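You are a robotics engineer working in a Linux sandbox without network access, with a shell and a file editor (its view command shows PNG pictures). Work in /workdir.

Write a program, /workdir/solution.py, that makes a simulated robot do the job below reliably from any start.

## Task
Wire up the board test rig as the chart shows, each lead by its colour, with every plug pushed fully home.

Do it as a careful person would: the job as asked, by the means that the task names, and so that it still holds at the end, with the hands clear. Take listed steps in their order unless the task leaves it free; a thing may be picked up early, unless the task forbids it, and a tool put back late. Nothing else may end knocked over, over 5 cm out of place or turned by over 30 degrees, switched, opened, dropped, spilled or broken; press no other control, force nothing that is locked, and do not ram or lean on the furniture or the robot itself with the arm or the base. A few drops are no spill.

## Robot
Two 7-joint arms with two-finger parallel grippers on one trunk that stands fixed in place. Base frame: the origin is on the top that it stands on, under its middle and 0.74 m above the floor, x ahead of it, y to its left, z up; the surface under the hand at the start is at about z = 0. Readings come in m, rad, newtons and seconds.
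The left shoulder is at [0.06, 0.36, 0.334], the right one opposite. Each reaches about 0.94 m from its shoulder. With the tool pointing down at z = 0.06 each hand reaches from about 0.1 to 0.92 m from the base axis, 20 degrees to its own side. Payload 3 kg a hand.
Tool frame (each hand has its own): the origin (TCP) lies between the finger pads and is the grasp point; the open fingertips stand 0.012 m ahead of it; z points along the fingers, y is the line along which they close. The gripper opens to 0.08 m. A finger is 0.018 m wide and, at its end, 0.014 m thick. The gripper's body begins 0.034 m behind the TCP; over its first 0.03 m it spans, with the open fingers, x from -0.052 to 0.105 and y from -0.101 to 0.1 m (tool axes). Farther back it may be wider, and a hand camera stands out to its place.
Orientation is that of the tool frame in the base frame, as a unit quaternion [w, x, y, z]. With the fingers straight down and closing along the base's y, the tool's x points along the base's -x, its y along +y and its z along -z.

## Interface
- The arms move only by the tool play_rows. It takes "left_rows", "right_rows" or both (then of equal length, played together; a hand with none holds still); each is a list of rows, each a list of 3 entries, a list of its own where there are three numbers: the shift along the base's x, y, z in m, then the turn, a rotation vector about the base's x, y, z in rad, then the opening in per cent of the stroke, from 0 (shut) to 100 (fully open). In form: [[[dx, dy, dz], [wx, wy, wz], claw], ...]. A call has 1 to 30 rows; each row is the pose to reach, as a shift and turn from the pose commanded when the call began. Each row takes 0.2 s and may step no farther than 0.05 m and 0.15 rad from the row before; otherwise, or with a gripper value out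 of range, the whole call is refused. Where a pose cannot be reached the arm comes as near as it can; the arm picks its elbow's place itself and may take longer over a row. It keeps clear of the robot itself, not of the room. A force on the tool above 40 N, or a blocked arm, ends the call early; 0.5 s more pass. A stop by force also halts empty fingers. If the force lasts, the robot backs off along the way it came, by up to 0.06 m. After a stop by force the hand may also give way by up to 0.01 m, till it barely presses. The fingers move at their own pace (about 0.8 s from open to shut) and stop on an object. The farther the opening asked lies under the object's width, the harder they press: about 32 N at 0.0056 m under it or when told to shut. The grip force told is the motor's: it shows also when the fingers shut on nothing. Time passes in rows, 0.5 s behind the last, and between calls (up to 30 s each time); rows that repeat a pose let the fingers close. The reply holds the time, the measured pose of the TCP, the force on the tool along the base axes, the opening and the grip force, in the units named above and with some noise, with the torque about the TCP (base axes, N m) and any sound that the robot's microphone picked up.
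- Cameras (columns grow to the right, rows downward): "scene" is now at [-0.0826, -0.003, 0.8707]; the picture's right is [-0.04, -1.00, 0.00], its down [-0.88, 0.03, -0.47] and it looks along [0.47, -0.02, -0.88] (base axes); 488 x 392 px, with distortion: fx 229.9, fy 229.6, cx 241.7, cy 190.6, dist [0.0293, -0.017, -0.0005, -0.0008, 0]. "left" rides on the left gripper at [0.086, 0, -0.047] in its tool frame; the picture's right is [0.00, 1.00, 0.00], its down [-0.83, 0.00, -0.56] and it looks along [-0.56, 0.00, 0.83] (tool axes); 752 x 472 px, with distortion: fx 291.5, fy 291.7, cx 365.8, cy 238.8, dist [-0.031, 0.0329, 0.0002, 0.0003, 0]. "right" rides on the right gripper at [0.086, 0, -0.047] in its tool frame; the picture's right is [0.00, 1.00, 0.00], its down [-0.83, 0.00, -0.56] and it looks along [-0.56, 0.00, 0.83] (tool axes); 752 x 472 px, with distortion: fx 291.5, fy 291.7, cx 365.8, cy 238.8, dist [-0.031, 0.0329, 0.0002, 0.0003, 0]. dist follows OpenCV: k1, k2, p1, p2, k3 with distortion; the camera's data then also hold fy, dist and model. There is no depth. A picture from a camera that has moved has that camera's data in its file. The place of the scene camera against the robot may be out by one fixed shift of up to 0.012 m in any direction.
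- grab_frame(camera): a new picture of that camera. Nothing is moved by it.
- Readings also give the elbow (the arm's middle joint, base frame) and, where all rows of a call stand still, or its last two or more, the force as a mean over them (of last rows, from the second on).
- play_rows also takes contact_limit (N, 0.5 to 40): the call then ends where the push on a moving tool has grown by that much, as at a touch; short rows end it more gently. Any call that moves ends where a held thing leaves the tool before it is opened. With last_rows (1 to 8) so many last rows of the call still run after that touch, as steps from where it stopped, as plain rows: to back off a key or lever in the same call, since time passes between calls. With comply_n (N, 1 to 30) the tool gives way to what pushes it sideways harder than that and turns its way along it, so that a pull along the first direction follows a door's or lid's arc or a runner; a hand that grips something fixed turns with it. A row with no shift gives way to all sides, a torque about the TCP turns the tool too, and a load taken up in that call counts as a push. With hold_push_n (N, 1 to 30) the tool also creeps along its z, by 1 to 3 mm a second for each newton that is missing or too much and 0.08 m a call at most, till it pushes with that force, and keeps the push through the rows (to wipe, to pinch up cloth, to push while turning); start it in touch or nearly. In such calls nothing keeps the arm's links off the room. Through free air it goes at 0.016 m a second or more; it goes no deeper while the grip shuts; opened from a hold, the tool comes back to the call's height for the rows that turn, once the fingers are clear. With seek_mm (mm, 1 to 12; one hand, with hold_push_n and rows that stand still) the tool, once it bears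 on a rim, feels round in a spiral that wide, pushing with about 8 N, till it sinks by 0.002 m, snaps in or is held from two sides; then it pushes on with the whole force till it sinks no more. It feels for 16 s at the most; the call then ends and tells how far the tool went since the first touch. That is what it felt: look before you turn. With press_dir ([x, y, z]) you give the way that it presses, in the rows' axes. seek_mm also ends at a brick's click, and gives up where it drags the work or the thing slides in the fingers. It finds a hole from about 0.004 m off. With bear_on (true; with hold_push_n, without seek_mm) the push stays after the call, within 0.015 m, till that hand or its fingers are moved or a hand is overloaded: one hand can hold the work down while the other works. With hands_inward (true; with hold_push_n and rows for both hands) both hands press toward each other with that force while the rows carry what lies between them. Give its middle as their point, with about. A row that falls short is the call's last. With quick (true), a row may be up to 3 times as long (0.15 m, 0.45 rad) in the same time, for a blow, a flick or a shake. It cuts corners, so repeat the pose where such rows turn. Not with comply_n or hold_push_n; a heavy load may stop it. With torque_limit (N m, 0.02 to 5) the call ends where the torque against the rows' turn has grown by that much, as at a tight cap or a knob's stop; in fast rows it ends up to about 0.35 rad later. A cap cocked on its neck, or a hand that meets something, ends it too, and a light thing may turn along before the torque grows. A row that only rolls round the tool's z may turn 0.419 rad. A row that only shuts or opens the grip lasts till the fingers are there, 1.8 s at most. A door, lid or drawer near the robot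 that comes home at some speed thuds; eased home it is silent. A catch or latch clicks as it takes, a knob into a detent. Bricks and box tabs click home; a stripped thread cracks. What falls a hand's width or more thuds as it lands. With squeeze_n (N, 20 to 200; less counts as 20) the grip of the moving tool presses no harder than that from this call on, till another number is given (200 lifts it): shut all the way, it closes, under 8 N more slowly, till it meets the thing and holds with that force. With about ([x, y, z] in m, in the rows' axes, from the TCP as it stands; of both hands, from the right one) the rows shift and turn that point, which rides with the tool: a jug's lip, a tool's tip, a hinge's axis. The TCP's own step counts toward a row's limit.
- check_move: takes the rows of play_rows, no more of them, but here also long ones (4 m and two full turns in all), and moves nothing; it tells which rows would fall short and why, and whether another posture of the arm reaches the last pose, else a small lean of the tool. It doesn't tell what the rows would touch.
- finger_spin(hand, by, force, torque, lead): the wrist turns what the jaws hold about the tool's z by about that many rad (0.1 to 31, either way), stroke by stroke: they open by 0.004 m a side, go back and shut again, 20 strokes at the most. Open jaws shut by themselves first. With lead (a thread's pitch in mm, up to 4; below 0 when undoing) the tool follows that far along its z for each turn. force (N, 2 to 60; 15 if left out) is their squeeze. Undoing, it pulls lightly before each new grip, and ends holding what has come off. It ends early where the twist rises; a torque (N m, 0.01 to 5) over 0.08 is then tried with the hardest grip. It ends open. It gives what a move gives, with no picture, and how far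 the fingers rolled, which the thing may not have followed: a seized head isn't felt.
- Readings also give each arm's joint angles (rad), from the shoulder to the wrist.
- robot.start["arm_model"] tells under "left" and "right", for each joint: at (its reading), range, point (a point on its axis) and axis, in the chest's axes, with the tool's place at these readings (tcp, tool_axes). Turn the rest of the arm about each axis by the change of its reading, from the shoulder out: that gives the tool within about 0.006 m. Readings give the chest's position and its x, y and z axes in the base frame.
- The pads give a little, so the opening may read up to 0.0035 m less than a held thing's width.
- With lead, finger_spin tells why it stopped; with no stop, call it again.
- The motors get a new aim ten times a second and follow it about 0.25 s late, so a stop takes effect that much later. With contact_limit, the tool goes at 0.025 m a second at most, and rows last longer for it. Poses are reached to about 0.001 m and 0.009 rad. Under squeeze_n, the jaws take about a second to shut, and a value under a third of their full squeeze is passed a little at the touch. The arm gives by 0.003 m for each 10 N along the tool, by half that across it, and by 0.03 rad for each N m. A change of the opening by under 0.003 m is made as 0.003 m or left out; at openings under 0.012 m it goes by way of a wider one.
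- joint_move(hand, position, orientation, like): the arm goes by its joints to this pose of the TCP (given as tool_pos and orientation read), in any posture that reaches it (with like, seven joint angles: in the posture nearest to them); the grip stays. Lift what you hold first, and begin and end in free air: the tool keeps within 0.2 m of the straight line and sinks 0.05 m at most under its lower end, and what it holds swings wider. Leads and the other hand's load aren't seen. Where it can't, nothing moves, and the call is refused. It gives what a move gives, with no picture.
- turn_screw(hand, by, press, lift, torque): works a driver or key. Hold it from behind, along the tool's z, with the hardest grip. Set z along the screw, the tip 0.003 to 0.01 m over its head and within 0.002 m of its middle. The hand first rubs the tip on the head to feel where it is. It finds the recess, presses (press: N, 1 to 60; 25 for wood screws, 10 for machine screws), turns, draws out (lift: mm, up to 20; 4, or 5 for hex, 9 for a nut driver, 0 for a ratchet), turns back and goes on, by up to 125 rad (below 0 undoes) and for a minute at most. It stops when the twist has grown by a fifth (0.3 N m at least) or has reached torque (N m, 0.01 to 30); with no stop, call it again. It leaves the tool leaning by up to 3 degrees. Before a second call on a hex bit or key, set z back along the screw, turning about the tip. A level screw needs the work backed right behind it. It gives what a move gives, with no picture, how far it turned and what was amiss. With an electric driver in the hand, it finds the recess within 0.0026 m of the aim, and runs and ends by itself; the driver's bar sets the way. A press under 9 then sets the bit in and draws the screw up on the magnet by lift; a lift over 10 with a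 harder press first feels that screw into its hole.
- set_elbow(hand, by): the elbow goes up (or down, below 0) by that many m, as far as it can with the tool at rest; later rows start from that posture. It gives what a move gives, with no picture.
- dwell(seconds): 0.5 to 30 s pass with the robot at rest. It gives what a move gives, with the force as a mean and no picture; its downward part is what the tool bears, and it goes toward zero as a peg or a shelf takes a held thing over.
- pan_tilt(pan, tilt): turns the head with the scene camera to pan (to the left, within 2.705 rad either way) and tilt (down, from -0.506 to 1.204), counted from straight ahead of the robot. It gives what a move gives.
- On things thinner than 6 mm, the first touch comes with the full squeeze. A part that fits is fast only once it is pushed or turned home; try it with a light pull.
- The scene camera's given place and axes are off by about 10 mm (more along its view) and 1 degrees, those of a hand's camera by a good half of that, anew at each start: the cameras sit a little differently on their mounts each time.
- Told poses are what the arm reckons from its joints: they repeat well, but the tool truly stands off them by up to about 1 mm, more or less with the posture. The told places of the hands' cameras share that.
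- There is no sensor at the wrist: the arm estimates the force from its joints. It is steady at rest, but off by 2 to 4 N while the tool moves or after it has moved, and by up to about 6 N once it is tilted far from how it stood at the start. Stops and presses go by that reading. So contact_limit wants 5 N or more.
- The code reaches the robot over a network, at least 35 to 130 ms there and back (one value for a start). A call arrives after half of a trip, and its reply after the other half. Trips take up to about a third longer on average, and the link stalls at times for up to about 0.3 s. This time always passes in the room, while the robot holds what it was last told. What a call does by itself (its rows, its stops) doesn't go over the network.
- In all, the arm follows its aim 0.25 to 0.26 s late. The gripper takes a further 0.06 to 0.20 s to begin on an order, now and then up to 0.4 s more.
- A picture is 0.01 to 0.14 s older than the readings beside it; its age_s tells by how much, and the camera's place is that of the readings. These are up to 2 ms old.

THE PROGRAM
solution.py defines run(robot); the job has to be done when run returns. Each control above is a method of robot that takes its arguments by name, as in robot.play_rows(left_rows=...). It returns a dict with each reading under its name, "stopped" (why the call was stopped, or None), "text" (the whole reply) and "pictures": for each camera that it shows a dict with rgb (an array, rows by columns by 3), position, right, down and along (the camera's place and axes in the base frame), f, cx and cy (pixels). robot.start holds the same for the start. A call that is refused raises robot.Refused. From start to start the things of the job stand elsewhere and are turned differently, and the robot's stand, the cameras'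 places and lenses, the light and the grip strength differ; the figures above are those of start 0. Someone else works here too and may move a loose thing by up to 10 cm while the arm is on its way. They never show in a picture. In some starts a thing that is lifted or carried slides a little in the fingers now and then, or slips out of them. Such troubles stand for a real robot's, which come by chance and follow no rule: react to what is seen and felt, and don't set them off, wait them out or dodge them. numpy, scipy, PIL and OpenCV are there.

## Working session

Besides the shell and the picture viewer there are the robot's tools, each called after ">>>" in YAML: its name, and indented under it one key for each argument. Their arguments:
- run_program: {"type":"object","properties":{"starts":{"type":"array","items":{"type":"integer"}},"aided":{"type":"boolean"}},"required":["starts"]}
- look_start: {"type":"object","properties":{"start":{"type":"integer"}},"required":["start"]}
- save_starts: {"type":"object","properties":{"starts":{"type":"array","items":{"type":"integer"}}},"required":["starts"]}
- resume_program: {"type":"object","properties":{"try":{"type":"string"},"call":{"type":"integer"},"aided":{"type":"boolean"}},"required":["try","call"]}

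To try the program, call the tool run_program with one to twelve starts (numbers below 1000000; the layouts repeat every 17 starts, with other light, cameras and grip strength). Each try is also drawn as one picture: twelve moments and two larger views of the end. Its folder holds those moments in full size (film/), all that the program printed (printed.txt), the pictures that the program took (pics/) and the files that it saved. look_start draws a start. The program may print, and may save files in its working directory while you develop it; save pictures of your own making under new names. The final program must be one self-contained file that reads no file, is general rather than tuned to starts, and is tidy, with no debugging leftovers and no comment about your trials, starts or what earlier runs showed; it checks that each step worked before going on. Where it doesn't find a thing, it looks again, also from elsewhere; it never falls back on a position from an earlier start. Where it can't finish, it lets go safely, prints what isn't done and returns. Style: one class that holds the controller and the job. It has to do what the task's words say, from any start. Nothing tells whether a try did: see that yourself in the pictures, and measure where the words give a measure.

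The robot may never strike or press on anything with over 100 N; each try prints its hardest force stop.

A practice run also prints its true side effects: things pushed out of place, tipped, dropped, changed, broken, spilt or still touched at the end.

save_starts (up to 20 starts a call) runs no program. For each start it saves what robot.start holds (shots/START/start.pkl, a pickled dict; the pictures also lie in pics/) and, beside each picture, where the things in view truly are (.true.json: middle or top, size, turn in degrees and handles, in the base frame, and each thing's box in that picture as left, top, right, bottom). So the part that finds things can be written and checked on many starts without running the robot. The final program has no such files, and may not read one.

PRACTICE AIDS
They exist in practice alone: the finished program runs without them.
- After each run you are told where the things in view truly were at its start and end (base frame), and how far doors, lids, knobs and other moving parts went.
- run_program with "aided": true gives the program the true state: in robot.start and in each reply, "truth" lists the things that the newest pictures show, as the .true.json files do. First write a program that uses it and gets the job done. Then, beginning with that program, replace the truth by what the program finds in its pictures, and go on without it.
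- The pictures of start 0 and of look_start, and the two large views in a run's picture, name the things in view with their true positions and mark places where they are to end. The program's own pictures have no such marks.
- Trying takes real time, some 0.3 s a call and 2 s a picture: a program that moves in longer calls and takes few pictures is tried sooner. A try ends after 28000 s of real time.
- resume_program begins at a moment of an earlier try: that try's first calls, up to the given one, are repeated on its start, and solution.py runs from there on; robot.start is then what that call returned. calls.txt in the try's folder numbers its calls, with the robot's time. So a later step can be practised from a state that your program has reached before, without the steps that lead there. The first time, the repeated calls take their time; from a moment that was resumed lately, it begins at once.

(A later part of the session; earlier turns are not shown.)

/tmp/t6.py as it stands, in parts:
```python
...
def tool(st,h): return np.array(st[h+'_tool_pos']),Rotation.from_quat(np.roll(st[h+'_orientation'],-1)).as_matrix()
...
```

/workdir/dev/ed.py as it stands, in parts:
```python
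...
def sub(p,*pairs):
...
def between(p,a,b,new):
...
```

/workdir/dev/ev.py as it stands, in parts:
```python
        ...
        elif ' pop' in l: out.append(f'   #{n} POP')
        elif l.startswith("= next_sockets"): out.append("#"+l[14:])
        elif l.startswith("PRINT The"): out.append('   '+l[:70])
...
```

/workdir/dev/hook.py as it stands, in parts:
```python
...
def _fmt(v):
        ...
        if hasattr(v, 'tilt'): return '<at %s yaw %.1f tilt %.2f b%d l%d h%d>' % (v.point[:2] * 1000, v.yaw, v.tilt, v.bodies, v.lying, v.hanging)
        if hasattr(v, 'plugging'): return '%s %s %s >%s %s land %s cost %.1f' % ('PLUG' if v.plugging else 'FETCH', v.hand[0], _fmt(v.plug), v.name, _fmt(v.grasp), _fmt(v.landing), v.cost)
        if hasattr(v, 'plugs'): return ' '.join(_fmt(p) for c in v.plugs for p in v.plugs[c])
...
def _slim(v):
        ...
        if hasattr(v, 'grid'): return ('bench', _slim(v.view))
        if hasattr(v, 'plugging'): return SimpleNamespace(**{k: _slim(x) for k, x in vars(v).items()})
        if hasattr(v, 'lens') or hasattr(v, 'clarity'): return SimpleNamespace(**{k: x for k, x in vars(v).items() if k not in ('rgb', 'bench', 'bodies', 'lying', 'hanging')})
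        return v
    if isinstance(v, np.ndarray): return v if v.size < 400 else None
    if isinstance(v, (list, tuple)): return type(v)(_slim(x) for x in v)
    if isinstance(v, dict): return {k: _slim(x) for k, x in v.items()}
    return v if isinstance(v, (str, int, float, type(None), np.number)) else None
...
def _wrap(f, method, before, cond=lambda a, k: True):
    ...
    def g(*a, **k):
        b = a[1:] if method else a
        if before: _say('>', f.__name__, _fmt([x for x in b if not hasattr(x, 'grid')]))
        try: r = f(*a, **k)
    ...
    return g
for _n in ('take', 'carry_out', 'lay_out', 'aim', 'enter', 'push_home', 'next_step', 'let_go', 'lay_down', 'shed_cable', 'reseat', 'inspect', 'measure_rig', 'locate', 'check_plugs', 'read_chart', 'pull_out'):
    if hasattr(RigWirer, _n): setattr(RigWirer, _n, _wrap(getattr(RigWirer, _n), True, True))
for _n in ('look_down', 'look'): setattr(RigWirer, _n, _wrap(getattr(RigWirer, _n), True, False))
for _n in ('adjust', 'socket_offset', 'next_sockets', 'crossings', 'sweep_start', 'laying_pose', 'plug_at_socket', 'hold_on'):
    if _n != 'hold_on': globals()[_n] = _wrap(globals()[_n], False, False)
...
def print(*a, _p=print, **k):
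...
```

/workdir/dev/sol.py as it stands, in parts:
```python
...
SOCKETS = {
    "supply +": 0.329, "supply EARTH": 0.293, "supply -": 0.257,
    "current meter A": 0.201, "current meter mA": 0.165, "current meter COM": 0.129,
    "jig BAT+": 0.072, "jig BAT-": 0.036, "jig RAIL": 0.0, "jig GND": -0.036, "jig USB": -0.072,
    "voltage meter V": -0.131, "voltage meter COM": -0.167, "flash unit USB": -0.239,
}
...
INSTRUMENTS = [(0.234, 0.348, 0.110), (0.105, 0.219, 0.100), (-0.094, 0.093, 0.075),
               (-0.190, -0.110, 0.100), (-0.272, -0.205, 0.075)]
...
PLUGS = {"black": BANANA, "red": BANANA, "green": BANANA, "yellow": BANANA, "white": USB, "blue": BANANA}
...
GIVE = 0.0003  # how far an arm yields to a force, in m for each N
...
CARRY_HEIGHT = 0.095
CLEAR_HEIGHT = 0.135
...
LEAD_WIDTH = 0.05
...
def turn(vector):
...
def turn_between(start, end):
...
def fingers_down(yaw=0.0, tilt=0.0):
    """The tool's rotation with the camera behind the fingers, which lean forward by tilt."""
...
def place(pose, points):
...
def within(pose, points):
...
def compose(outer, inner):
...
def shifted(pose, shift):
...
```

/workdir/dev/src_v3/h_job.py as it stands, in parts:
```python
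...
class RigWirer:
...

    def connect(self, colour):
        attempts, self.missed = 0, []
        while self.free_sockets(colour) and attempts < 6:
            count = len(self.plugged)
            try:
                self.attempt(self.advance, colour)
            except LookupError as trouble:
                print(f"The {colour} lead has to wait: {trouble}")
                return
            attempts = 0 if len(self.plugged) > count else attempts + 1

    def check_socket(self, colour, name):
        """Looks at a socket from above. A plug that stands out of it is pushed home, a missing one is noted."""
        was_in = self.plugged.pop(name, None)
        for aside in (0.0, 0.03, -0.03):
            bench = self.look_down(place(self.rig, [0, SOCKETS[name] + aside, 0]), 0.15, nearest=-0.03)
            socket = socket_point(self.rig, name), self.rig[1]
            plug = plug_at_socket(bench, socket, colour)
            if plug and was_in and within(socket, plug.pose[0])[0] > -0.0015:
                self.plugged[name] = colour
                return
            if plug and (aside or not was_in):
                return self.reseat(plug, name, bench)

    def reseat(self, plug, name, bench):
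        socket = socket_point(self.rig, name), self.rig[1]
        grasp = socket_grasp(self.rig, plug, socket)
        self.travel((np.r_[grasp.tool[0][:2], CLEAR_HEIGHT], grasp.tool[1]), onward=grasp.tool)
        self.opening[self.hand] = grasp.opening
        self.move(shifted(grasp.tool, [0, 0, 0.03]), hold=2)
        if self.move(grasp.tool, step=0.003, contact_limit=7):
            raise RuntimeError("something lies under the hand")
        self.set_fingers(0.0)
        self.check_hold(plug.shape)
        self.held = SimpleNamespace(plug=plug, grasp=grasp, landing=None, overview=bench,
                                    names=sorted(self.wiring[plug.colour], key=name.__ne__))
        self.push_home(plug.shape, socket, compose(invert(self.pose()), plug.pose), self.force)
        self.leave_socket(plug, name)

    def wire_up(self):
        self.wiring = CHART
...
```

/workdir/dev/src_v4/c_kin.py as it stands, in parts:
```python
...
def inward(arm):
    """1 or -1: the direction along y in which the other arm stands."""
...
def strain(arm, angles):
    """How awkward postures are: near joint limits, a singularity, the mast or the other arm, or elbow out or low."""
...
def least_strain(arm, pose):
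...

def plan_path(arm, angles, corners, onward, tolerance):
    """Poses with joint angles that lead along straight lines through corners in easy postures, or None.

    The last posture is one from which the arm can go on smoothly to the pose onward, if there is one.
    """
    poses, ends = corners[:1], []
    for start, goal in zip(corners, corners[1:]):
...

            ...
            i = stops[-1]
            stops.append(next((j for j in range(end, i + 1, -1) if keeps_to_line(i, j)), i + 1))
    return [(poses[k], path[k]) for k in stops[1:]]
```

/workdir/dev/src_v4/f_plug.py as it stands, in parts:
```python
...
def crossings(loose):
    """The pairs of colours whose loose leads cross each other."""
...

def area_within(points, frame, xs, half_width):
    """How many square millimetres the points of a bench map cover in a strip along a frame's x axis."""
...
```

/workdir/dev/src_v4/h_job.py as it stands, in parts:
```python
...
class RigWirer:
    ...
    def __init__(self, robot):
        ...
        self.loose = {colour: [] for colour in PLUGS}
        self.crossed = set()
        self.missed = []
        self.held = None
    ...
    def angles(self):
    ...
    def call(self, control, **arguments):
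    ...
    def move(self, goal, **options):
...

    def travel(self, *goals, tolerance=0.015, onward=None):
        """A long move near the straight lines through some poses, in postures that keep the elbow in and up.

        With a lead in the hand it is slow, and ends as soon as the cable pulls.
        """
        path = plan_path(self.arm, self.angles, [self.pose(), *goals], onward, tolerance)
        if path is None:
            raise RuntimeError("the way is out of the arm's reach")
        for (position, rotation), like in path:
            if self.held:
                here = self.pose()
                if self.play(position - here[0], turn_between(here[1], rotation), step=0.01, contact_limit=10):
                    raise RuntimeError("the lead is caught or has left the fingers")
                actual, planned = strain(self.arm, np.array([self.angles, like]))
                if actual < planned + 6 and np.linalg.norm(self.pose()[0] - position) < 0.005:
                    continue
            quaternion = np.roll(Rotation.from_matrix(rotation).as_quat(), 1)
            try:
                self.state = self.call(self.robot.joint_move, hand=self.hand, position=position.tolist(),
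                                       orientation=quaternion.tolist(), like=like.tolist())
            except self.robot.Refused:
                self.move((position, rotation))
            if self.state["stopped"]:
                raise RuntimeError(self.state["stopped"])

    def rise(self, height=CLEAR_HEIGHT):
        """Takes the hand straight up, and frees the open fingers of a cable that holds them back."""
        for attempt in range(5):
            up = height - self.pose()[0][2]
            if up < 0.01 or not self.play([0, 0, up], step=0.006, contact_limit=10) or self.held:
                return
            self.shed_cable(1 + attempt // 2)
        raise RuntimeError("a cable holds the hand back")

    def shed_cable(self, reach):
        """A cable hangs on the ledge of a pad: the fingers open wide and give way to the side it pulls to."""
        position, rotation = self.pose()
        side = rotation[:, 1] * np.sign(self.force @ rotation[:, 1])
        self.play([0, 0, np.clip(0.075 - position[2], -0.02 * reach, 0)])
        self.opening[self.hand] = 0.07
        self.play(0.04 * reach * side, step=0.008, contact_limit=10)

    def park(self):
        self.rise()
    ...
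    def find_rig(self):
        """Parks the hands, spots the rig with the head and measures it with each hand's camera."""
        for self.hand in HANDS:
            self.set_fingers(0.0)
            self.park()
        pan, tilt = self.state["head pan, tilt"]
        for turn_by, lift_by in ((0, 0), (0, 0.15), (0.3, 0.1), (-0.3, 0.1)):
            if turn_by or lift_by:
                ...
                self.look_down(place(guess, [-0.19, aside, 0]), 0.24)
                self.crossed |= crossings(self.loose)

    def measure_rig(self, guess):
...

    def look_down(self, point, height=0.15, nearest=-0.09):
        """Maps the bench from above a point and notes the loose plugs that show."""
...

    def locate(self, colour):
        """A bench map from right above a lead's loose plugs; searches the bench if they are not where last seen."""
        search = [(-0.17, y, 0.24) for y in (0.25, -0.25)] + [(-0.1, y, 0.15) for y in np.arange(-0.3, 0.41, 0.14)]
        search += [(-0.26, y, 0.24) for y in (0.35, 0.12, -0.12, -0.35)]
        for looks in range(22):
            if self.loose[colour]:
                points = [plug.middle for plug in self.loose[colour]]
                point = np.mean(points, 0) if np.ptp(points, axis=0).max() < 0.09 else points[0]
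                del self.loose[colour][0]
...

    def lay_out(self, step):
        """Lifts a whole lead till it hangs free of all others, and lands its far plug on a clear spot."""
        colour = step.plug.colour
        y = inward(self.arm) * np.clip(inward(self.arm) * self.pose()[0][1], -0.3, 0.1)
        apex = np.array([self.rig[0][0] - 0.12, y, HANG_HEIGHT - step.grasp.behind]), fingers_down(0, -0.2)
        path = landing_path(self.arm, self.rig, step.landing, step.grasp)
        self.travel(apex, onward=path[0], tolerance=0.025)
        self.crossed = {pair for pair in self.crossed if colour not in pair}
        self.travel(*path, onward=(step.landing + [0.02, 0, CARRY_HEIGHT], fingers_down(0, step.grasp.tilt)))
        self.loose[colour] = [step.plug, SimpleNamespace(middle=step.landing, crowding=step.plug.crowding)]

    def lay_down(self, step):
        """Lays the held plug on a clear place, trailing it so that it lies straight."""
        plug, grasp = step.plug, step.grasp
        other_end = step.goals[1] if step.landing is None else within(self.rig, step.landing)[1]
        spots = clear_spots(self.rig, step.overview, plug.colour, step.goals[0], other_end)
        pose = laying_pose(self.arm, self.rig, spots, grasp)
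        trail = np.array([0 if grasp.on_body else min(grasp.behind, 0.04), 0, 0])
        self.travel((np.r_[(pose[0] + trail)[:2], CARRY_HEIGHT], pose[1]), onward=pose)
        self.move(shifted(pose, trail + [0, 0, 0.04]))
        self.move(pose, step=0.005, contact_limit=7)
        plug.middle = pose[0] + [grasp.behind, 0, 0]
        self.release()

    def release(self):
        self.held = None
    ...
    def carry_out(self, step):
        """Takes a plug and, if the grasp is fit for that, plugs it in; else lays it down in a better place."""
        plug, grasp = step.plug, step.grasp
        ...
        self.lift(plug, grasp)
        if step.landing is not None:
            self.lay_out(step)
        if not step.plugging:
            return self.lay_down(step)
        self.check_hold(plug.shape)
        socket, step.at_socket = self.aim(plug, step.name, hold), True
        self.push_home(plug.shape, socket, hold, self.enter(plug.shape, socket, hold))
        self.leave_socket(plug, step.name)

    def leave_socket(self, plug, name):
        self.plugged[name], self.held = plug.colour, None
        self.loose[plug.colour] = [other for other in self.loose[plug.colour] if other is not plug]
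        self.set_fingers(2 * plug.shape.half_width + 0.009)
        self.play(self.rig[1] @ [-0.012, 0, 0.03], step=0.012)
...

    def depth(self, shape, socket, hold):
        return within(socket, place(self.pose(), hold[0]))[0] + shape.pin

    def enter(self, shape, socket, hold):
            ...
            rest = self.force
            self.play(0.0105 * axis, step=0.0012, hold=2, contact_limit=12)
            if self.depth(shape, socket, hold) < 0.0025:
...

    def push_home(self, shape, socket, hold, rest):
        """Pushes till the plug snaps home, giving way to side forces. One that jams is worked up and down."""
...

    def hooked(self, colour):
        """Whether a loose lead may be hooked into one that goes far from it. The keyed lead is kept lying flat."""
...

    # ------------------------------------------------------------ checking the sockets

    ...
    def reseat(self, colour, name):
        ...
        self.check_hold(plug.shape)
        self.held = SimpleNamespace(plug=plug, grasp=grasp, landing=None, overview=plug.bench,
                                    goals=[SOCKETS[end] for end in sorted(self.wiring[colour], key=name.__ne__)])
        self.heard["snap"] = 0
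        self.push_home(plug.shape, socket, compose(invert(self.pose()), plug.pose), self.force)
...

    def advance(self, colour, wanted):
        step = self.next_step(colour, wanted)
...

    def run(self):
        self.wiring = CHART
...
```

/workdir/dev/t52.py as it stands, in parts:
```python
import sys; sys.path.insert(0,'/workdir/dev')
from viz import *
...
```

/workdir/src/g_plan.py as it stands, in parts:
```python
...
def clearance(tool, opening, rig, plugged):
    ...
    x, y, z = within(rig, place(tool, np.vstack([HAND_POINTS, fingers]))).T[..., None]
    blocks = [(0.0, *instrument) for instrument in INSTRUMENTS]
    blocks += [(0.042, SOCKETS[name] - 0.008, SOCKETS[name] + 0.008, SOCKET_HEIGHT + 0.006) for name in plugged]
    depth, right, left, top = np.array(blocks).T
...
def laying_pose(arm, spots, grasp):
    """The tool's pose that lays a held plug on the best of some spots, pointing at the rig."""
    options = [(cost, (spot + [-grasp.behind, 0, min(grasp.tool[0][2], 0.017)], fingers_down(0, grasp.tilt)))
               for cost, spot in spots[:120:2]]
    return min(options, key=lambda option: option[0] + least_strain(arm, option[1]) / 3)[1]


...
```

```bash
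cd /workdir; cat > /tmp/e3.py <<'E'
import sys; sys.path.insert(0,'/workdir/dev')
from ed import *
sub('g_plan.py',
("    blocks = [(0.0, *instrument) for instrument in INSTRUMENTS]\n","    blocks = [(0.0, right - 0.008, left + 0.008, top) for right, left, top in INSTRUMENTS]\n"),
('''    """The tool's pose that lays a held plug on the best of some spots, pointing at the rig."""
    options = [(cost, (spot + [-grasp.behind, 0, min(grasp.tool[0][2], 0.017)], fingers_down(0, grasp.tilt)))
               for cost, spot in spots[:120:2]]
    return min(options, key=lambda option: option[0] + least_strain(arm, option[1]) / 3)[1]
''','''    """The cost of the best of some spots for a held plug, and the tool's pose that lays it there, facing the rig."""
    options = []
    for cost, spot in spots[:120:2]:
        pose = spot + [-grasp.behind, 0, min(grasp.tool[0][2], 0.017)], fingers_down(0, grasp.tilt)
        options.append((cost + least_strain(arm, pose) / 3, pose))
    return min(options, key=lambda option: option[0])
'''))
sub('c_kin.py',
("def plan_path(arm, angles, corners, onward, tolerance):","def plan_path(arm, angles, corners, onward, tolerance, stride):"),
('''    The last posture is one from which the arm can go on smoothly to the pose onward, if there is one.
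''','''    The last posture is one from which the arm can go on smoothly to the pose onward, if there is one.
    The poses are at most stride short steps apart.
'''),
("range(end, i + 1, -1)","range(min(end, i + stride), i + 1, -1)"))
sub('f_plug.py',
('''def area_within(''','''def laid_plug(point):
    """What is known of a plug that has been laid down and not yet seen again."""
    return SimpleNamespace(middle=point, cable=[(point, np.eye(3))], crowding={})


def area_within('''))
between('h_job.py','    def travel(','    def park(','''    def travel(self, *goals, tolerance=0.015, onward=None):
        """A long move near the straight lines through some poses, in postures that keep the elbow in and up."""
        path = plan_path(self.arm, self.angles, [self.pose(), *goals], onward, tolerance, 2 if self.held else 100)
        if path is None:
            raise RuntimeError("the way is out of the arm's reach")
        for pose, like in path:
            if self.held and self.carry(pose, like):
                continue
            try:
                self.drive(self.robot.joint_move, position=pose[0].tolist(), like=like.tolist(),
                           orientation=np.roll(Rotation.from_matrix(pose[1]).as_quat(), 1).tolist())
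            except self.robot.Refused:
                if self.extra_strain(like) > 15 and self.angles[1] < 0:
                    self.drive(self.robot.set_elbow, by=0.1)
                self.move(pose)

    def drive(self, control, **arguments):
        self.state = self.call(control, hand=self.hand, **arguments)
        if self.state["stopped"]:
            raise RuntimeError(self.state["stopped"])

    def extra_strain(self, like):
        return -np.diff(strain(self.arm, np.array([self.angles, like])))[0]

    def carry(self, goal, like):
        """A slow move that ends as soon as the held lead pulls. Tells whether the arm kept to the planned posture."""
        position, rotation = self.pose()
        if self.play(goal[0] - position, turn_between(rotation, goal[1]), step=0.01, contact_limit=10):
            raise RuntimeError("the lead is caught or has left the fingers")
        drifted = goal[0][2] > 0.15 and np.abs(self.angles - like).max() > 0.3
        return not drifted and self.extra_strain(like) < 6 and np.linalg.norm(self.pose()[0] - goal[0]) < 0.005

    def rise(self, height=CLEAR_HEIGHT):
        """Takes the hand straight up, and frees the open fingers of a cable that holds them back."""
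        for opening, reach, limit in ((0.07, 1, 10), (0.07, 1, 10), (0.006, 1, 10), (0.07, 2, 10), (0.006, 2, 10),
                                      (0.07, 2, 22), (0.006, 1, 22)):
            up = height - self.pose()[0][2]
            if up < 0.01 or not self.play([0, 0, up], step=0.006, contact_limit=limit) or self.held:
                return
            self.shed_cable(opening, reach)
        raise RuntimeError("a cable holds the hand back")

    def shed_cable(self, opening, reach):
        """A cable hangs on a finger or round both: they open wide or nearly shut, and give way to its pull."""
        position, rotation = self.pose()
        side = rotation[:, 1] * np.sign(self.force @ rotation[:, 1])
        self.play([0, 0, np.clip(0.075 - position[2], -0.02 * reach, 0)])
        self.opening[self.hand] = opening
        self.play(0.04 * reach * side * [1, 1, 0] * (opening > 0.01), step=0.008, hold=3, contact_limit=10)

''')
sub('h_job.py',
("        self.crossed = set()\n","        self.linked = set()\n        self.moves = dict.fromkeys(PLUGS, 0)\n"),
('''        for self.hand in HANDS:
            self.set_fingers(0.0)
            self.park()
''','''        for self.hand in HANDS:
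            self.opening[self.hand], (x, _, z) = 0.0, self.pose()[0]
            self.play([min(0.46 - x, 0), 0, max(0.52 - z, 0)], hold=2)
            self.park()
'''),
("                self.crossed |= crossings(self.loose)\n","                self.linked |= {pair for pair in crossings(self.loose) if self.far_apart(pair)}\n"),
('''    def look_down(self''','''    def far_apart(self, colours):
        """Whether leads go to such different parts of the rig that they must not be hooked into each other."""
        return np.ptp([np.mean([SOCKETS[name] for name in self.wiring[colour]]) for colour in colours]) > 0.15

    def look_down(self'''),
('''    def locate(self, colour):
        """A bench map from right above a lead's loose plugs; searches the bench if they are not where last seen."""
''','''    def survey(self):
        for y in sorted((-0.19, 0.19), key=lambda y: abs(y - self.pose()[0][1])):
            self.look_down(np.array([self.rig[0][0] - 0.19, y, 0]), 0.24)

    def locate(self, colour, rank=lambda plug: 0):
        """A bench map from right above a lead's loose plugs, or above the first in rank if they lie apart.

        The bench is searched if they are not where they were last seen.
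        """
'''),
('''            if self.loose[colour]:
                points =''','''            if self.loose[colour]:
                self.loose[colour].sort(key=rank)
                points ='''))
between('h_job.py','    def lay_out(','    def release(','''    def lay_out(self, step):
        """Lifts a whole lead till it hangs free of all others, and lands its far plug on a clear spot."""
        colour = step.plug.colour
        self.travel(*step.lifting, onward=step.landing[0], tolerance=0.025)
        self.linked = {pair for pair in self.linked if colour not in pair}
        self.travel(*step.landing, onward=(step.far_spot + [0.02, 0, CARRY_HEIGHT], fingers_down(0, step.grasp.tilt)))
        self.loose[colour] = [laid_plug(step.far_spot)]

    def lay_down(self, step):
        """Lays the held plug on a clear place, trailing it so that it lies straight."""
        plug, grasp = step.plug, step.grasp
        _, pose = laying_pose(self.arm, step.spots, grasp)
        trail = np.array([0 if grasp.on_body else min(grasp.behind, 0.04), 0, 0])
        self.travel((np.r_[(pose[0] + trail)[:2], CARRY_HEIGHT], pose[1]), onward=pose)
        self.move(shifted(pose, trail + [0, 0, 0.04]))
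        self.move(pose, step=0.005, contact_limit=7)
        self.loose[plug.colour] = [laid_plug(pose[0] * [1, 1, 0] + [grasp.behind, 0, 0]), *self.other_plugs(plug)]
        self.release()

    def other_plugs(self, plug):
        return [other for other in self.loose[plug.colour] if other is not plug]

''')
sub('h_job.py',
('''        """Takes a plug and, if the grasp is fit for that, plugs it in; else lays it down in a better place."""''','''        """Takes a plug, and plugs it in if the step names a socket; else lays it down in a better place."""'''),
('''        if step.landing is not None:
            self.lay_out(step)
        if not step.plugging:
            return self.lay_down(step)
''','''        if step.lifting:
            self.lay_out(step)
        if not step.name:
            return self.lay_down(step)
'''),
('''        self.push_home(plug.shape, socket, hold, self.enter(plug.shape, socket, hold))
''','''        rest = self.enter(plug.shape, socket, hold)
        self.level(plug.shape, socket, hold, rest)
        self.push_home(plug.shape, socket, hold, rest)
'''),
("        self.loose[plug.colour] = [other for other in self.loose[plug.colour] if other is not plug]\n","        self.loose[plug.colour] = self.other_plugs(plug)\n"),
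('''        return within(socket, place(self.pose(), hold[0]))[0] + shape.pin
''','''        return self.tip(shape, socket, hold)[0]
'''),
('''    def depth(self''','''    def tip(self, shape, socket, hold):
        """Where the tip of the held plug's pin is in a socket's frame."""
        return within(socket, place(compose(self.pose(), hold), [shape.pin, 0, 0]))

    def depth(self'''),
("self.play(0.0105 * axis, step","self.play(max(shape.pin - 0.001, 0.0105) * axis, step"),
('''    def push_home(''','''    def level(self, shape, socket, hold, rest):
        """A pin that sticks before it meets the socket's spring is aslant in the fingers: the hand leans to level it."""
        free = shape.pin - 0.006
        lean = turn(0.12 * np.sign(-0.002 - self.tip(shape, socket, hold)[2]) * socket[1][:, 1])
        for _ in range(3):
            if self.heard["snap"] or self.depth(shape, socket, hold) > free - 0.0025:
                return
            self.play((self.force - rest) * GIVE, step=0.004, hold=1, contact_limit=40)
            position, rotation = self.pose()
            goal = socket[0] + lean @ (position - socket[0]), lean @ rotation
            if place(goal, HAND_POINTS)[:, 2].min() < 0.008 or clearance(goal, self.gap, self.rig, []) < 0.001:
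                return
            self.move(goal, step=0.002, hold=1, contact_limit=15)
            self.play((free - self.depth(shape, socket, hold)) * socket[1][:, 0], step=0.0012, hold=2, contact_limit=12)

    def push_home('''),
('''        self.held = SimpleNamespace(plug=plug, grasp=grasp, landing=None, overview=plug.bench,
                                    goals=[SOCKETS[end] for end in sorted(self.wiring[colour], key=name.__ne__)])
''','''        self.held = SimpleNamespace(plug=plug, grasp=grasp, spots=self.spots(plug, plug.bench, SOCKETS[name]))
'''))
between('h_job.py','    def hooked(','    # ------------------------------------------------------------ checking the sockets','''    def spots(self, plug, bench, wanted):
        """The places where a plug may be laid near the rig's y = wanted."""
        ends = [SOCKETS[name] for name in self.wiring[plug.colour] if name in self.plugged]
        ends += [rig_y(self.rig, other) for other in self.other_plugs(plug)]
        return clear_spots(self.rig, bench, plug.colour, wanted, ends[0] if ends else wanted + 0.1)

    def plan_step(self, hand, plug, bench, spots, name=None, extra=0.0):
        """A hand's step that takes a plug for a socket, or else to lay it on one of some spots, with its cost."""
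        scene = self.arms[hand], self.rigs[hand], self.plugged, self.missed, plug
        cost, grasp = plugging_grasp(*scene, name) if name else fetching_grasp(*scene)
        if grasp and not name:
            cost += laying_pose(self.arms[hand], spots, grasp)[0]
        return SimpleNamespace(cost=cost + extra - 2 * plug.clarity + (hand != self.hand), hand=hand, plug=plug,
                               grasp=grasp, name=name, bench=bench, spots=spots, lifting=None, at_socket=False)

    def perform(self, steps):
        """Carries out the cheapest of some steps and tells whether it worked."""
        step = min(steps, key=lambda step: step.cost)
        if step.cost == np.inf:
            raise LookupError("a plug lies where no hand can take it")
        self.use(step.hand)
        worked = self.attempt(self.carry_out, step)
        if step.at_socket and step.name not in self.plugged:
            self.reseat(step.plug.colour, step.name)
        return worked

    def plug_one(self, colour):
        """Puts in one plug of a lead. If no grasp is fit for that, a plug is only laid in a better way."""
        bench = self.locate(colour)
        plugs = bench.plugs[colour]
        spots = {id(plug): self.spots(plug, bench, rig_y(self.rig, plug)) for plug in plugs}
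        steps = [self.plan_step(hand, plug, bench, spots[id(plug)], name, extra)
                 for hand in HANDS for extra, plug, name in pair_up(self.rig, plugs, self.free_sockets(colour))]
        if all(step.cost == np.inf for step in steps):
            steps = [self.plan_step(hand, plug, bench, spots[id(plug)]) for hand in HANDS for plug in plugs]
        self.perform(steps)

    def shift_lead(self, colour, slot):
        """Moves a lead to a slot nearby, plug by plug, the leading one first."""
        way = np.sign(slot - np.mean([rig_y(self.rig, plug) for plug in self.loose[colour]]))
        overview = self.look_down(place(self.rig, [-0.16, slot - 0.05 * way, 0]), 0.24)
        for side in (way, -way):
            def rank(plug):
                return -side * plug.middle[1]

            bench = self.locate(colour, rank)
            plug = min(bench.plugs[colour], key=rank)
            spots = self.spots(plug, overview, slot + side * LEAD_WIDTH / 2)
            if not self.perform([self.plan_step(hand, plug, bench, spots) for hand in HANDS]):
                return

    def lift_lead(self, colour, slot):
        """Lifts a lead out from among the others and lays it in a slot, the held plug on the hand's inward side."""
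        overview = self.look_down(place(self.rig, [-0.16, slot, 0]), 0.24)
        bench, steps = self.locate(colour), []
        for hand, plug in itertools.product(HANDS, bench.plugs[colour]):
            arm, rig = self.arms[hand], self.rigs[hand]
            aside = inward(arm) * LEAD_WIDTH / 2
            spots = clear_spots(rig, overview, colour, slot - aside, slot + 4 * aside)
            step = self.plan_step(hand, plug, bench, spots)
            if step.grasp:
                lifting, step.lifting = lifting_path(arm, plug, step.grasp)
                landing, step.far_spot, step.landing = landing_path(arm, rig, spots, step.grasp)
                far_y = within(rig, step.far_spot)[1]
                step.spots = clear_spots(rig, overview, colour, far_y + 2 * aside, far_y)
                step.cost += lifting + landing if step.grasp.behind < 0.065 else np.inf
            steps.append(step)
        self.perform(steps)

''')
between('h_job.py','    def advance(','    def run(','''    def connect(self, colour):
        attempts, self.missed = 0, []
        while self.free_sockets(colour):
            if attempts == 6:
                raise LookupError("its plug cannot be brought home")
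            count = len(self.plugged)
            self.attempt(self.plug_one, colour)
            attempts = 0 if len(self.plugged) > count else attempts + 1

    def choose_action(self, colours):
        """A lead to go on with, and what to do with it. One that is half in or out of sight comes first."""
        for colour in colours:
            if len(self.free_sockets(colour)) == 1:
                return colour, self.connect
        if len(colours) > 1:
            self.attempt(self.survey)
        for colour in colours:
            if not self.loose[colour]:
                return colour, self.locate
        colour, slot, lifted = next_action(self.rig, self.wiring, {colour: self.loose[colour] for colour in colours},
                                           self.linked, [colour for colour in colours if self.moves[colour] < 3])
        if slot is None:
            return colour, self.connect
        self.moves[colour], self.missed = self.moves[colour] + 1, []
        return colour, functools.partial(self.lift_lead if lifted else self.shift_lead, slot=slot)

    def wire_up(self):
        """Sorts and connects the leads, till all have had their turn or a plug is heard to pop out."""
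        waiting = set()
        for _ in range(30):
            colours = [colour for colour in self.wiring if self.free_sockets(colour) and colour not in waiting]
            if not colours or self.heard["pop"]:
                return
            colour, action = self.choose_action(colours)
            try:
                self.attempt(action, colour)
            except LookupError as trouble:
                print(f"The {colour} lead has to wait: {trouble}")
                waiting.add(colour)

''')
sub('../dev/hook.py',
("""if hasattr(v, 'plugging'): return '%s %s %s >%s %s land %s cost %.1f' % ('PLUG' if v.plugging else 'FETCH', v.hand[0], _fmt(v.plug), v.name, _fmt(v.grasp), _fmt(v.landing), v.cost)""",
 """if hasattr(v, 'lifting'): return '%s %s %s >%s %s land %s cost %.1f' % ('PLUG' if v.name else 'FETCH', v.hand[0], _fmt(v.plug), v.name or '%.0f' % (v.spots[0][1][1] * 1000), _fmt(v.grasp), _fmt(getattr(v, 'far_spot', None)), v.cost)"""),
("if hasattr(v, 'plugging'): return SimpleNamespace(**{k: _slim(x) for k, x in vars(v).items()})","if hasattr(v, 'lifting'): return SimpleNamespace(**{k: _slim(x) for k, x in vars(v).items() if k != 'spots'})"),
("'next_step', ","'level', "),("'next_sockets'","'next_action'"),
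("_fmt([x for x in b if not hasattr(x, 'grid')])","_fmt([x for x in b if not hasattr(x, 'grid') and not callable(x)])"),
("    if isinstance(v, np.ndarray): return v if v.size < 400 else None\n","    if isinstance(v, np.ndarray): return v if v.size < 400 else None\n    if isinstance(v, list) and len(v) > 100: return None\n"))
sub('../dev/ev.py',('l.startswith("= next_sockets"): out.append("#"+l[14:])','l.startswith("= next_action"): out.append("#"+l[13:])'))
E
python3 /tmp/e3.py; sh dev/mk.sh; python3 dev/t52.py | grep -v RAIL | head -3
```

```text
    4.8 BLACK>0.41 red BLUE>-0.32 white YELLOW^0.14 green yellow black blue 0.6s
    5.0 BLACK>0.41 red YELLOW^0.15 white green yellow black blue 0.6s
    5.8 red YELLOW^0.32 white green black yellow blue 0.6s
```

>>> run_program:
  starts: [51,58]
  aided: true

```text
start 51: the program ran to its end; ended at 1242 s after 638 calls; force stops 0; side effects: none; picture: runs/018_start51/film.png
truly, at the start (base frame, m): black rig lead middle [0.313, 0.361, 0.003]; red rig lead middle [0.297, 0.137, 0.003]; green rig lead middle [0.249, -0.031, 0.003]; green test plug middle [0.336, 0.053, 0.006], turned -58.0 degrees; green test plug middle [0.356, 0.018, 0.006], turned -55.0 degrees; yellow rig lead middle [0.249, -0.067, 0.003]; yellow test plug middle [0.37, -0.033, 0.006], turned -76.0 degrees; white rig lead middle [0.317, -0.169, 0.002]; white test plug middle [0.423, -0.118, 0.005], turned -75.0 degrees; white test plug middle [0.434, -0.158, 0.005], turned -75.0 degrees; blue rig lead middle [0.246, -0.308, 0.003]; blue test plug middle [0.333, -0.226, 0.006], turned -57.0 degrees; blue test plug middle [0.356, -0.261, 0.006], turned -57.0 degrees
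truly, at the end (base frame, m): black rig lead middle [0.386, 0.127, 0.028]; black test plug middle [0.457, 0.239, 0.04], turned -89.0 degrees; red rig lead middle [0.345, 0.247, 0.021]; red test plug middle [0.458, 0.311, 0.04], turned -90.0 degrees; red test plug middle [0.458, 0.183, 0.04], turned -90.0 degrees; green rig lead middle [0.356, -0.118, 0.021]; yellow rig lead middle [0.344, 0.073, 0.017]; yellow test plug middle [0.458, 0.111, 0.04], turned -89.0 degrees; yellow test plug middle [0.457, 0.054, 0.04], turned -90.0 degrees; white rig lead middle [0.349, -0.169, 0.018]; white test plug middle [0.455, -0.09, 0.04], turned -89.0 degrees; white test plug middle [0.455, -0.257, 0.04], turned -91.0 degrees; blue rig lead middle [0.357, -0.077, 0.028]
plugged 12 t 1241.9 calls 638

start 58: the program ran to its end; ended at 1591 s after 834 calls; force stops 0; side effects: none; picture: runs/018_start58/film.png
truly, at the start (base frame, m): black rig lead middle [0.26, 0.248, 0.003]; black test plug middle [0.362, 0.311, 0.006], turned -68.0 degrees; black test plug middle [0.377, 0.272, 0.006], turned -68.0 degrees; red rig lead middle [0.325, 0.109, 0.003]; red test plug middle [0.429, 0.163, 0.006], turned -74.0 degrees; red test plug middle [0.445, 0.129, 0.006], turned -76.0 degrees; green rig lead middle [0.236, 0.075, 0.003]; green test plug middle [0.353, 0.052, 0.006], turned -112.0 degrees; green test plug middle [0.34, 0.013, 0.006], turned -110.0 degrees; yellow rig lead middle [0.281, -0.106, 0.003]; yellow test plug middle [0.38, -0.037, 0.006], turned -63.0 degrees; yellow test plug middle [0.396, -0.076, 0.006], turned -70.0 degrees; white rig lead middle [0.25, -0.171, 0.003]; white test plug middle [0.355, -0.141, 0.005], turned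 -85.0 degrees; white test plug middle [0.374, -0.175, 0.005], turned -85.0 degrees; blue rig lead middle [0.294, -0.288, 0.003]
truly, at the end (base frame, m): black rig lead middle [0.355, 0.129, 0.023]; black test plug middle [0.457, 0.239, 0.04], turned -90.0 degrees; black test plug middle [0.458, 0.018, 0.04], turned -91.0 degrees; red rig lead middle [0.347, 0.233, 0.02]; red test plug middle [0.458, 0.311, 0.04], turned -95.0 degrees; red test plug middle [0.458, 0.183, 0.04], turned -90.0 degrees; green rig lead middle [0.37, -0.093, 0.022]; green test plug middle [0.458, -0.185, 0.04], turned -91.0 degrees; green test plug middle [0.458, -0.054, 0.04], turned -90.0 degrees; yellow rig lead middle [0.378, 0.024, 0.023]; yellow test plug middle [0.458, 0.111, 0.04], turned -90.0 degrees; yellow test plug middle [0.458, 0.054, 0.04], turned -90.0 degrees; white rig lead middle [0.349, -0.174, 0.019]; white test plug middle [0.455, -0.09, 0.04], turned -90.0 degrees; white test plug middle [0.455, -0.257, 0.04], turned -90.0 degrees; blue rig lead middle [0.355, -0.085, 0.023]
plugged 12 t 1590.6 calls 834
```

```bash
cd /workdir; python3 dev/ev.py 018_start51 018_start58 | grep -v seek; python3 dev/over.py 018_start51 40 2000 2
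```

```text
== 018_start51
# (black, 0.410, False)
#58 FETCH l black 428,338 y-25 c1.7 >417 @-24 s-0.3  
#76 FETCH l black 411,299 y-24 c1.8 >367 @-24 s0.0 l7  
# (red, None, False)
#99 l red 407,178 y31 c1.9 >A s0.0  
#123 l red 387,217 y21 c2.0 >+ s0.0  
# (blue, -0.320, False)
#163 FETCH l blue 355,-262 y33 c1.9 >-363 @-14 s-0.0  
#189 FETCH l blue 332,-226 y33 c1.9 >-278 @-14 s0.0  
# (white, None, False)
#213 l white 423,-118 y15 c1.9 >USB s0.0  
#238 l white 435,-158 y4 c1.9 >USB s0.0  
# (yellow, 0.140, True)
#271 FETCH l yellow 361,-68 y10 c1.9 >83 @-14 s-0.0 l1  L380,133
# (green, None, False)
#322 FETCH l green 369,18 y58 c1.9 >-24 @-14 s-0.9 l4  
#337 l green 376,-20 y1 c2.0 >GND s0.0  
#361 l green 356,60 y36 c1.9 >COM s0.0 l32  
# (yellow, None, False)
#394 l yellow 395,82 y6 c1.9 >BAT+ s0.0  
#431 l yellow 387,142 y-3 c1.8 >COM s0.1  
# (black, None, False)
#479 l black 383,417 y13 c1.9 >- s0.0  
#505 l black 400,358 y39 c1.9 >BAT- s0.0  
# (blue, None, False)
#542 l blue 379,-327 y-2 c2.0 >V s0.0  
   #545 #545 REFUSED joint_move it found no way there; not
#578 r blue 399,-268 y-36 c1.9 >RAIL s0.2 h129 
== 018_start58
# (black, 0.410, False)
#62 FETCH r black 361,309 y22 c1.9 >417 @-24 s0.0  
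   #65 #65 REFUSED joint_move it found no way there; noth
#86 FETCH l black 377,274 y3 c1.8 >381 @-24 s-0.3 b1 l4  
# (red, 0.230, True)
#113 FETCH r red 427,162 y16 c1.9 >237 @-24 s0.0  L380,187
# (red, None, False)
#173 r red 373,186 y19 c1.9 >A s0.0  
#207 r red 382,252 y-31 c2.0 >+ s0.0  
   #210 #210 REFUSED joint_move it found no way there; not
   #212 #212 REFUSED joint_move it found no way there; not
# (yellow, 0.100, True)
#253 FETCH r yellow 379,-38 y27 c1.9 >135 @-24 s0.0  L390,29
# (blue, -0.320, False)
#301 FETCH r blue 412,-307 y1 c2.0 >-363 @-14 s-0.0  
#317 FETCH r blue 410,-266 y5 c1.9 >-313 @-14 s0.0  
# (white, None, False)
#339 FETCH r white 376,-166 y-95 c1.3 >-179 @-102 s0.5  
   #352 #352 REFUSED joint_move it found no way there; not
   #355 !! lay_down ('the arm fell short of its goal')
   #360 #360 REFUSED joint_move it found no way there; not
   #363 !! lay_down ('the arm fell short of its goal')
   PRINT The plug is put down on the spot: the arm fell short of its goal
#371 r white 426,-162 y-15 c1.9 >USB s0.0  
#399 l white 358,-189 y-16 c1.8 >USB s0.0  
# (green, None, False)
#433 l green 340,13 y-35 c1.9 >GND s0.0  
#457 FETCH l green 395,92 y16 c1.9 >-6 @-14 s0.0 l5  
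#473 l green 395,-5 y-3 c2.0 >COM s0.0  
# (yellow, None, False)
#510 l yellow 370,103 y58 c1.9 >COM s0.0  
   #546 !! push_home ('the plug does not snap home')
   #554 > reseat (yellow, current meter COM)
#563 l yellow 374,103 y13 c1.9 >COM s0.0  
#585 FETCH l yellow 446,58 y46 c1.9 >58 @-64 s-0.6  
#602 l yellow 423,44 y16 c1.9 >BAT+ s-0.2  
# (black, None, False)
#639 r black 387,336 y-27 c1.9 >- s0.4 b2 l10  
   #642 #642 REFUSED joint_move it found no way there; not
   #644 #644 REFUSED joint_move it found no way there; not
#699 l black 388,367 y57 c1.9 >BAT- s-0.2  
# (blue, None, False)
#738 l blue 382,-314 y-3 c2.0 >V s0.0  
   #742 #742 REFUSED joint_move it found no way there; not
#775 r blue 388,-357 y-50 c2.0 >RAIL s0.4  
```

View /tmp/m.png

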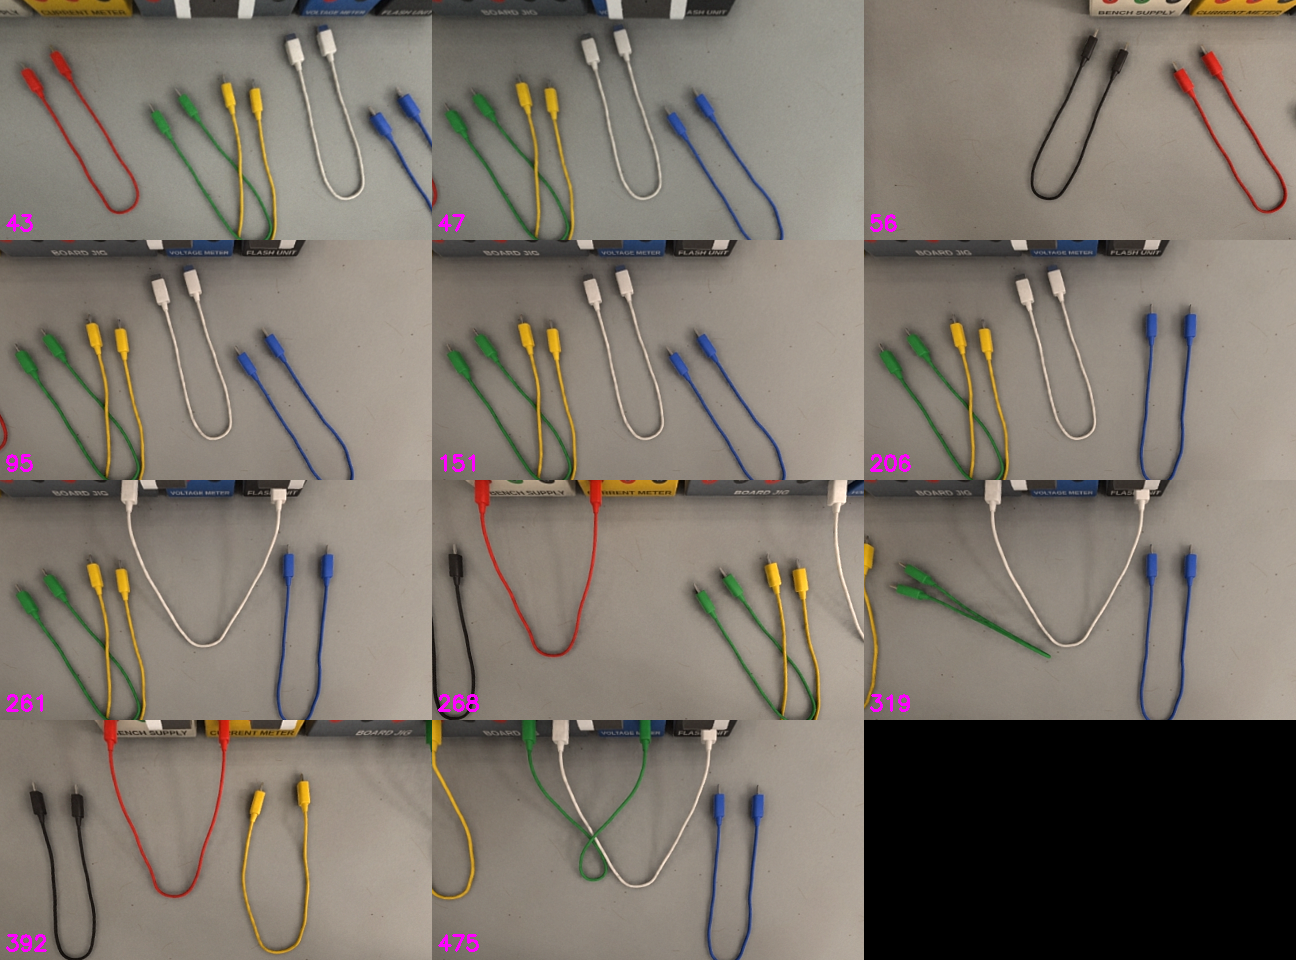

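```bash
cd /workdir; python3 dev/over.py 018_start58 100 2000 1; awk '/#510 /,/#548 /' runs/018_start58/notes.txt | cut -c1-230
```

```text
   #510 PIC
= look_down <yellow [414.5  51.8   5.5] yaw 30 c1.92> <yellow [369.6 103.3   5.6] yaw 58 c1.91>
= locate <yellow [414.5  51.8   5.5] yaw 30 c1.92> <yellow [369.6 103.3   5.6] yaw 58 c1.91>
> carry_out (PLUG l <yellow [369.6 103.3   5.6] yaw 58 c1.91> >current meter COM <at [-21.   0.] yaw 0.0 tilt 0.28 b0 l0 h0> land None cost -2.5)
> take (<yellow [369.6 103.3   5.6] yaw 58 c1.91>, <at [-21.   0.] yaw 0.0 tilt 0.28 b0 l0 h0>)
   #511 joint l t1022  -> [366.1  97.5 135. ] F [ 0.4  0.4 -2.4] g21.2 q [ 2.4  0.8 -1.5  2.6  0.8  0.7  1.3]   
   #512 play_ l t1023 [ -0.3  -0.1 -73.8] -> [364.9  97.3  61. ] F [ 0.2  0.5 -2. ] g21.2 q    
   #513 PIC
= fit [377.  115.1   5.6] e[ 2.6  0.3 57.7] -> [378.4 118.2   3.6] e[ 2.   4.  58.9] 63/63
   #514 play_ l t1024 [  2.7   2.9 -26.5] -> [368.1  99.9  34.4] F [-1.4  0.4 -1.4] g21.2 q    
   #515 play_ l t1026 [ -0.5   0.3 -19.2] -> [368.  100.3  15.8] F [ 1.9 -0.4 -1.4] g21.2 q    
   #516 play_ l t1028 [0. 0. 0.] -> [368.  100.3  15.8] F [ 1.8 -0.5 -1.4] g11.2 q    
  truth [(array([370., 105.,   8.]), 59.0, 81), (array([416.,  53.,   7.]), 30.0, 88)]
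   #517 play_ l t1031 [ 0.   0.  79.2] -> [367.4 100.4  94.3] F [ 1.1 -0.5 -1.3] g11.2 q [ 2.3  0.7 -1.3  2.6  0.9  0.6  1.3]   
> aim (<yellow [369.6 103.3   5.6] yaw 58 c1.91>, current meter COM, [-17.6  -0.   15.1] e[ 179.9  -15.8 -180. ])
   #518 play_ l t1033 [ 9.4 -2.2  0.1] -> [376.9  98.3  94.9] F [ 0.6 -1.1  0.4] g11.2 q [ 2.2  0.7 -1.2  2.6  0.9  0.5  1. ]   
   #519 play_ l t1034 [ 9.4 -2.3 -0.3] -> [386.3  96.2  94.5] F [ 2.2  1.3 -2.2] g11.2 q [ 2.1  0.5 -1.2  2.7  0.8  0.3  0.7]   
   #520 play_ l t1035 [ 9.4 -2.5  0.2] -> [396.2  93.5  94.8] F [ 2.3 -1.4 -1.2] g11.2 q [ 2.   0.4 -1.   2.7  0.8  0.2  0.4]   
   #521 play_ l t1036 [ 4.2 -0.9  0. ] -> [400.3  92.3  94.9] F [ 0.3  0.2 -0.7] g11.2 q [ 1.8  0.4 -0.9  2.7  0.8  0.1  0.2]   
   #522 play_ l t1037 [ 23.1   0.3 -17.1] -> [423.4  93.   77.1] F [ 0.4  0.6 -1.1] g11.2 q    
   #523 PIC
= socket_offset [-0.  -0.  -0.4]
= aim [470.4 110.4  39.6] e[ 0.   0.  -0.2]
  truth [(array([429.,  93.,  69.]), 0.0, 81), (array([430.,  52.,   9.]), 54.0, 77)]
> enter (_, [470.4 110.4  39.6] e[ 0.   0.  -0.2], [-17.6  -0.   15.1] e[ 179.9  -15.8 -180. ])
   #524 play_ l t1038 [ 3.  17.5 -3.7] -> [426.1 110.2  74.3] F [ 1.6 -0.2  0.2] g11.2 q    
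   #525 play_ l t1040 [  2.3   0.3 -24.9] -> [428.6 110.8  49.1] F [ 0.5 -0.5  0.1] g11.2 q    
   #526 play_ l t1041 [ 1.8 -0.3  0.3] -> [430.6 110.1  48.8] F [ 0.9 -0.8 -0.3] g11.2 q    
   #527 play_ l t1044 [13. -0.  0.] -> [439.2 110.3  49.4] F [-0.8 -1.1  1. ] g11.2 q   STOP stopped in row 11 (left hand): the force on the tool changed by as much as was asked; the commanded pose now lies on the row's lin 
= enter [ 910. -840. -340.]
> level (_, [470.4 110.4  39.6] e[ 0.   0.  -0.2], [-17.6  -0.   15.1] e[ 179.9  -15.8 -180. ], [ 910. -840. -340.])
   #528 play_ l t1045 [-0.5 -0.1  0.4] -> [439.2 110.4  49.4] F [-0.3 -1.2  0.4] g11.2 q    
   #529 play_ l t1046 [-0.9  0.  -3.8] -> [437.7 110.2  46.1] F [ 0.7  0.  -0.6] g11.2 q    
   #530 play_ l t1048 [ 4.8 -0.   0. ] -> [438.2 110.1  46. ] F [-0.4  0.1 -0.6] g11.2 q   STOP stopped in row 5 (left hand): the force on the tool changed by as much as was asked; the commanded pose now lies on the row's line 
   #531 play_ l t1049 [-0.4  0.3 -0.1] -> [438.2 110.1  46.1] F [ 0.2  0.2 -1. ] g11.2 q    
   #532 play_ l t1050 [-0.5  0.  -3.9] -> [437.1 110.1  41.8] F [ 0.7  0.2 -0.7] g11.2 q    
   #533 play_ l t1052 [ 5. -0.  0.] -> [437.3 110.3  42.1] F [-0.4  0.1 -0.5] g11.2 q   STOP stopped in row 6 (left hand): the force on the tool changed by as much as was asked; the commanded pose now lies on the row's line 
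   #534 play_ l t1053 [-0.4  0.3 -0. ] -> [437.3 110.4  42.1] F [ 0.2  0.3 -0.8] g11.2 q    
   #535 play_ l t1054 [-0.1  0.  -4. ] -> [436.5 110.8  38. ] F [ 0.4 -1.   0.1] g11.2 q    
   #536 play_ l t1055 [ 5.7 -0.   0. ] -> [436.8 110.8  38. ] F [ 1.1 -1.8 -0.1] g11.2 q   STOP stopped in row 5 (left hand): the force on the tool changed by as much as was asked; the commanded pose now lies on the row's line 
> push_home (_, [470.4 110.4  39.6] e[ 0.   0.  -0.2], [-17.6  -0.   15.1] e[ 179.9  -15.8 -180. ], [ 910. -840. -340.])
   #537 play_ l t1058 [10.9 -0.3  0.1] -> [437.7 110.9  36.7] F [-25.8   0.2  -0.5] g11.2 q    
   #538 play_ l t1060 [ 2.8  0.3 -0.1] -> [439.1 110.9  35.2] F [-31.1   1.9  -5.9] g11.2 q    
   #539 play_ l t1062 [-9.6  0.8 -1.7] -> [440.8 110.7  37.3] F [ 0.9 -1.3  0.3] g11.2 q    
   #540 play_ l t1064 [ 8.4 -0.2 -2.2] -> [442.1 110.7  34.8] F [-18.5  -0.1   3. ] g11.2 q    
   #541 play_ l t1066 [ 5.   0.2 -1.4] -> [445.5 111.   31.2] F [-24.5  -1.5  -2.5] g11.2 q    
   #542 play_ l t1068 [ 3.2 -0.2 -3.1] -> [449.4 111.   28.3] F [-21.7  -0.7  -1.5] g11.2 q    
   #543 play_ l t1070 [ 1.5  0.  -2.7] -> [450.9 110.7  27. ] F [-22.   -0.4   3.3] g11.2 q    
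   #544 play_ l t1071 [ 1.5  0.1 -1.3] -> [451.9 110.9  26.4] F [-23.7  -0.2   4.7] g11.3 q    
   #545 play_ l t1072 [ 1.5  0.2 -0.9] -> [452.8 111.   25.6] F [-25.7  -1.    4.3] g11.3 q    
   #546 play_ l t1074 [-8.  -0.1  1.4] -> [452.7 110.9  25.7] F [-4.2 -2.5 -1.8] g11.3 q    
!! push_home RuntimeError('the plug does not snap home')
!! carry_out RuntimeError('the plug does not snap home')
PRINT Trouble: the plug does not snap home
> let_go ()
   #547 play_ l t1078 [-69.3   0.2   2. ] -> [384.8 111.9  28.7] F [3.2 1.7 0.1] g11.3 q    
   #548 play_ l t1081 [ 0.   0.  66.3] -> [384.9 112.2  94. ] F [-0.2  0.  -0.8] g11.3 q [ 1.8  0.5 -0.7  2.8  0.7 -0.4  0.5]   
```

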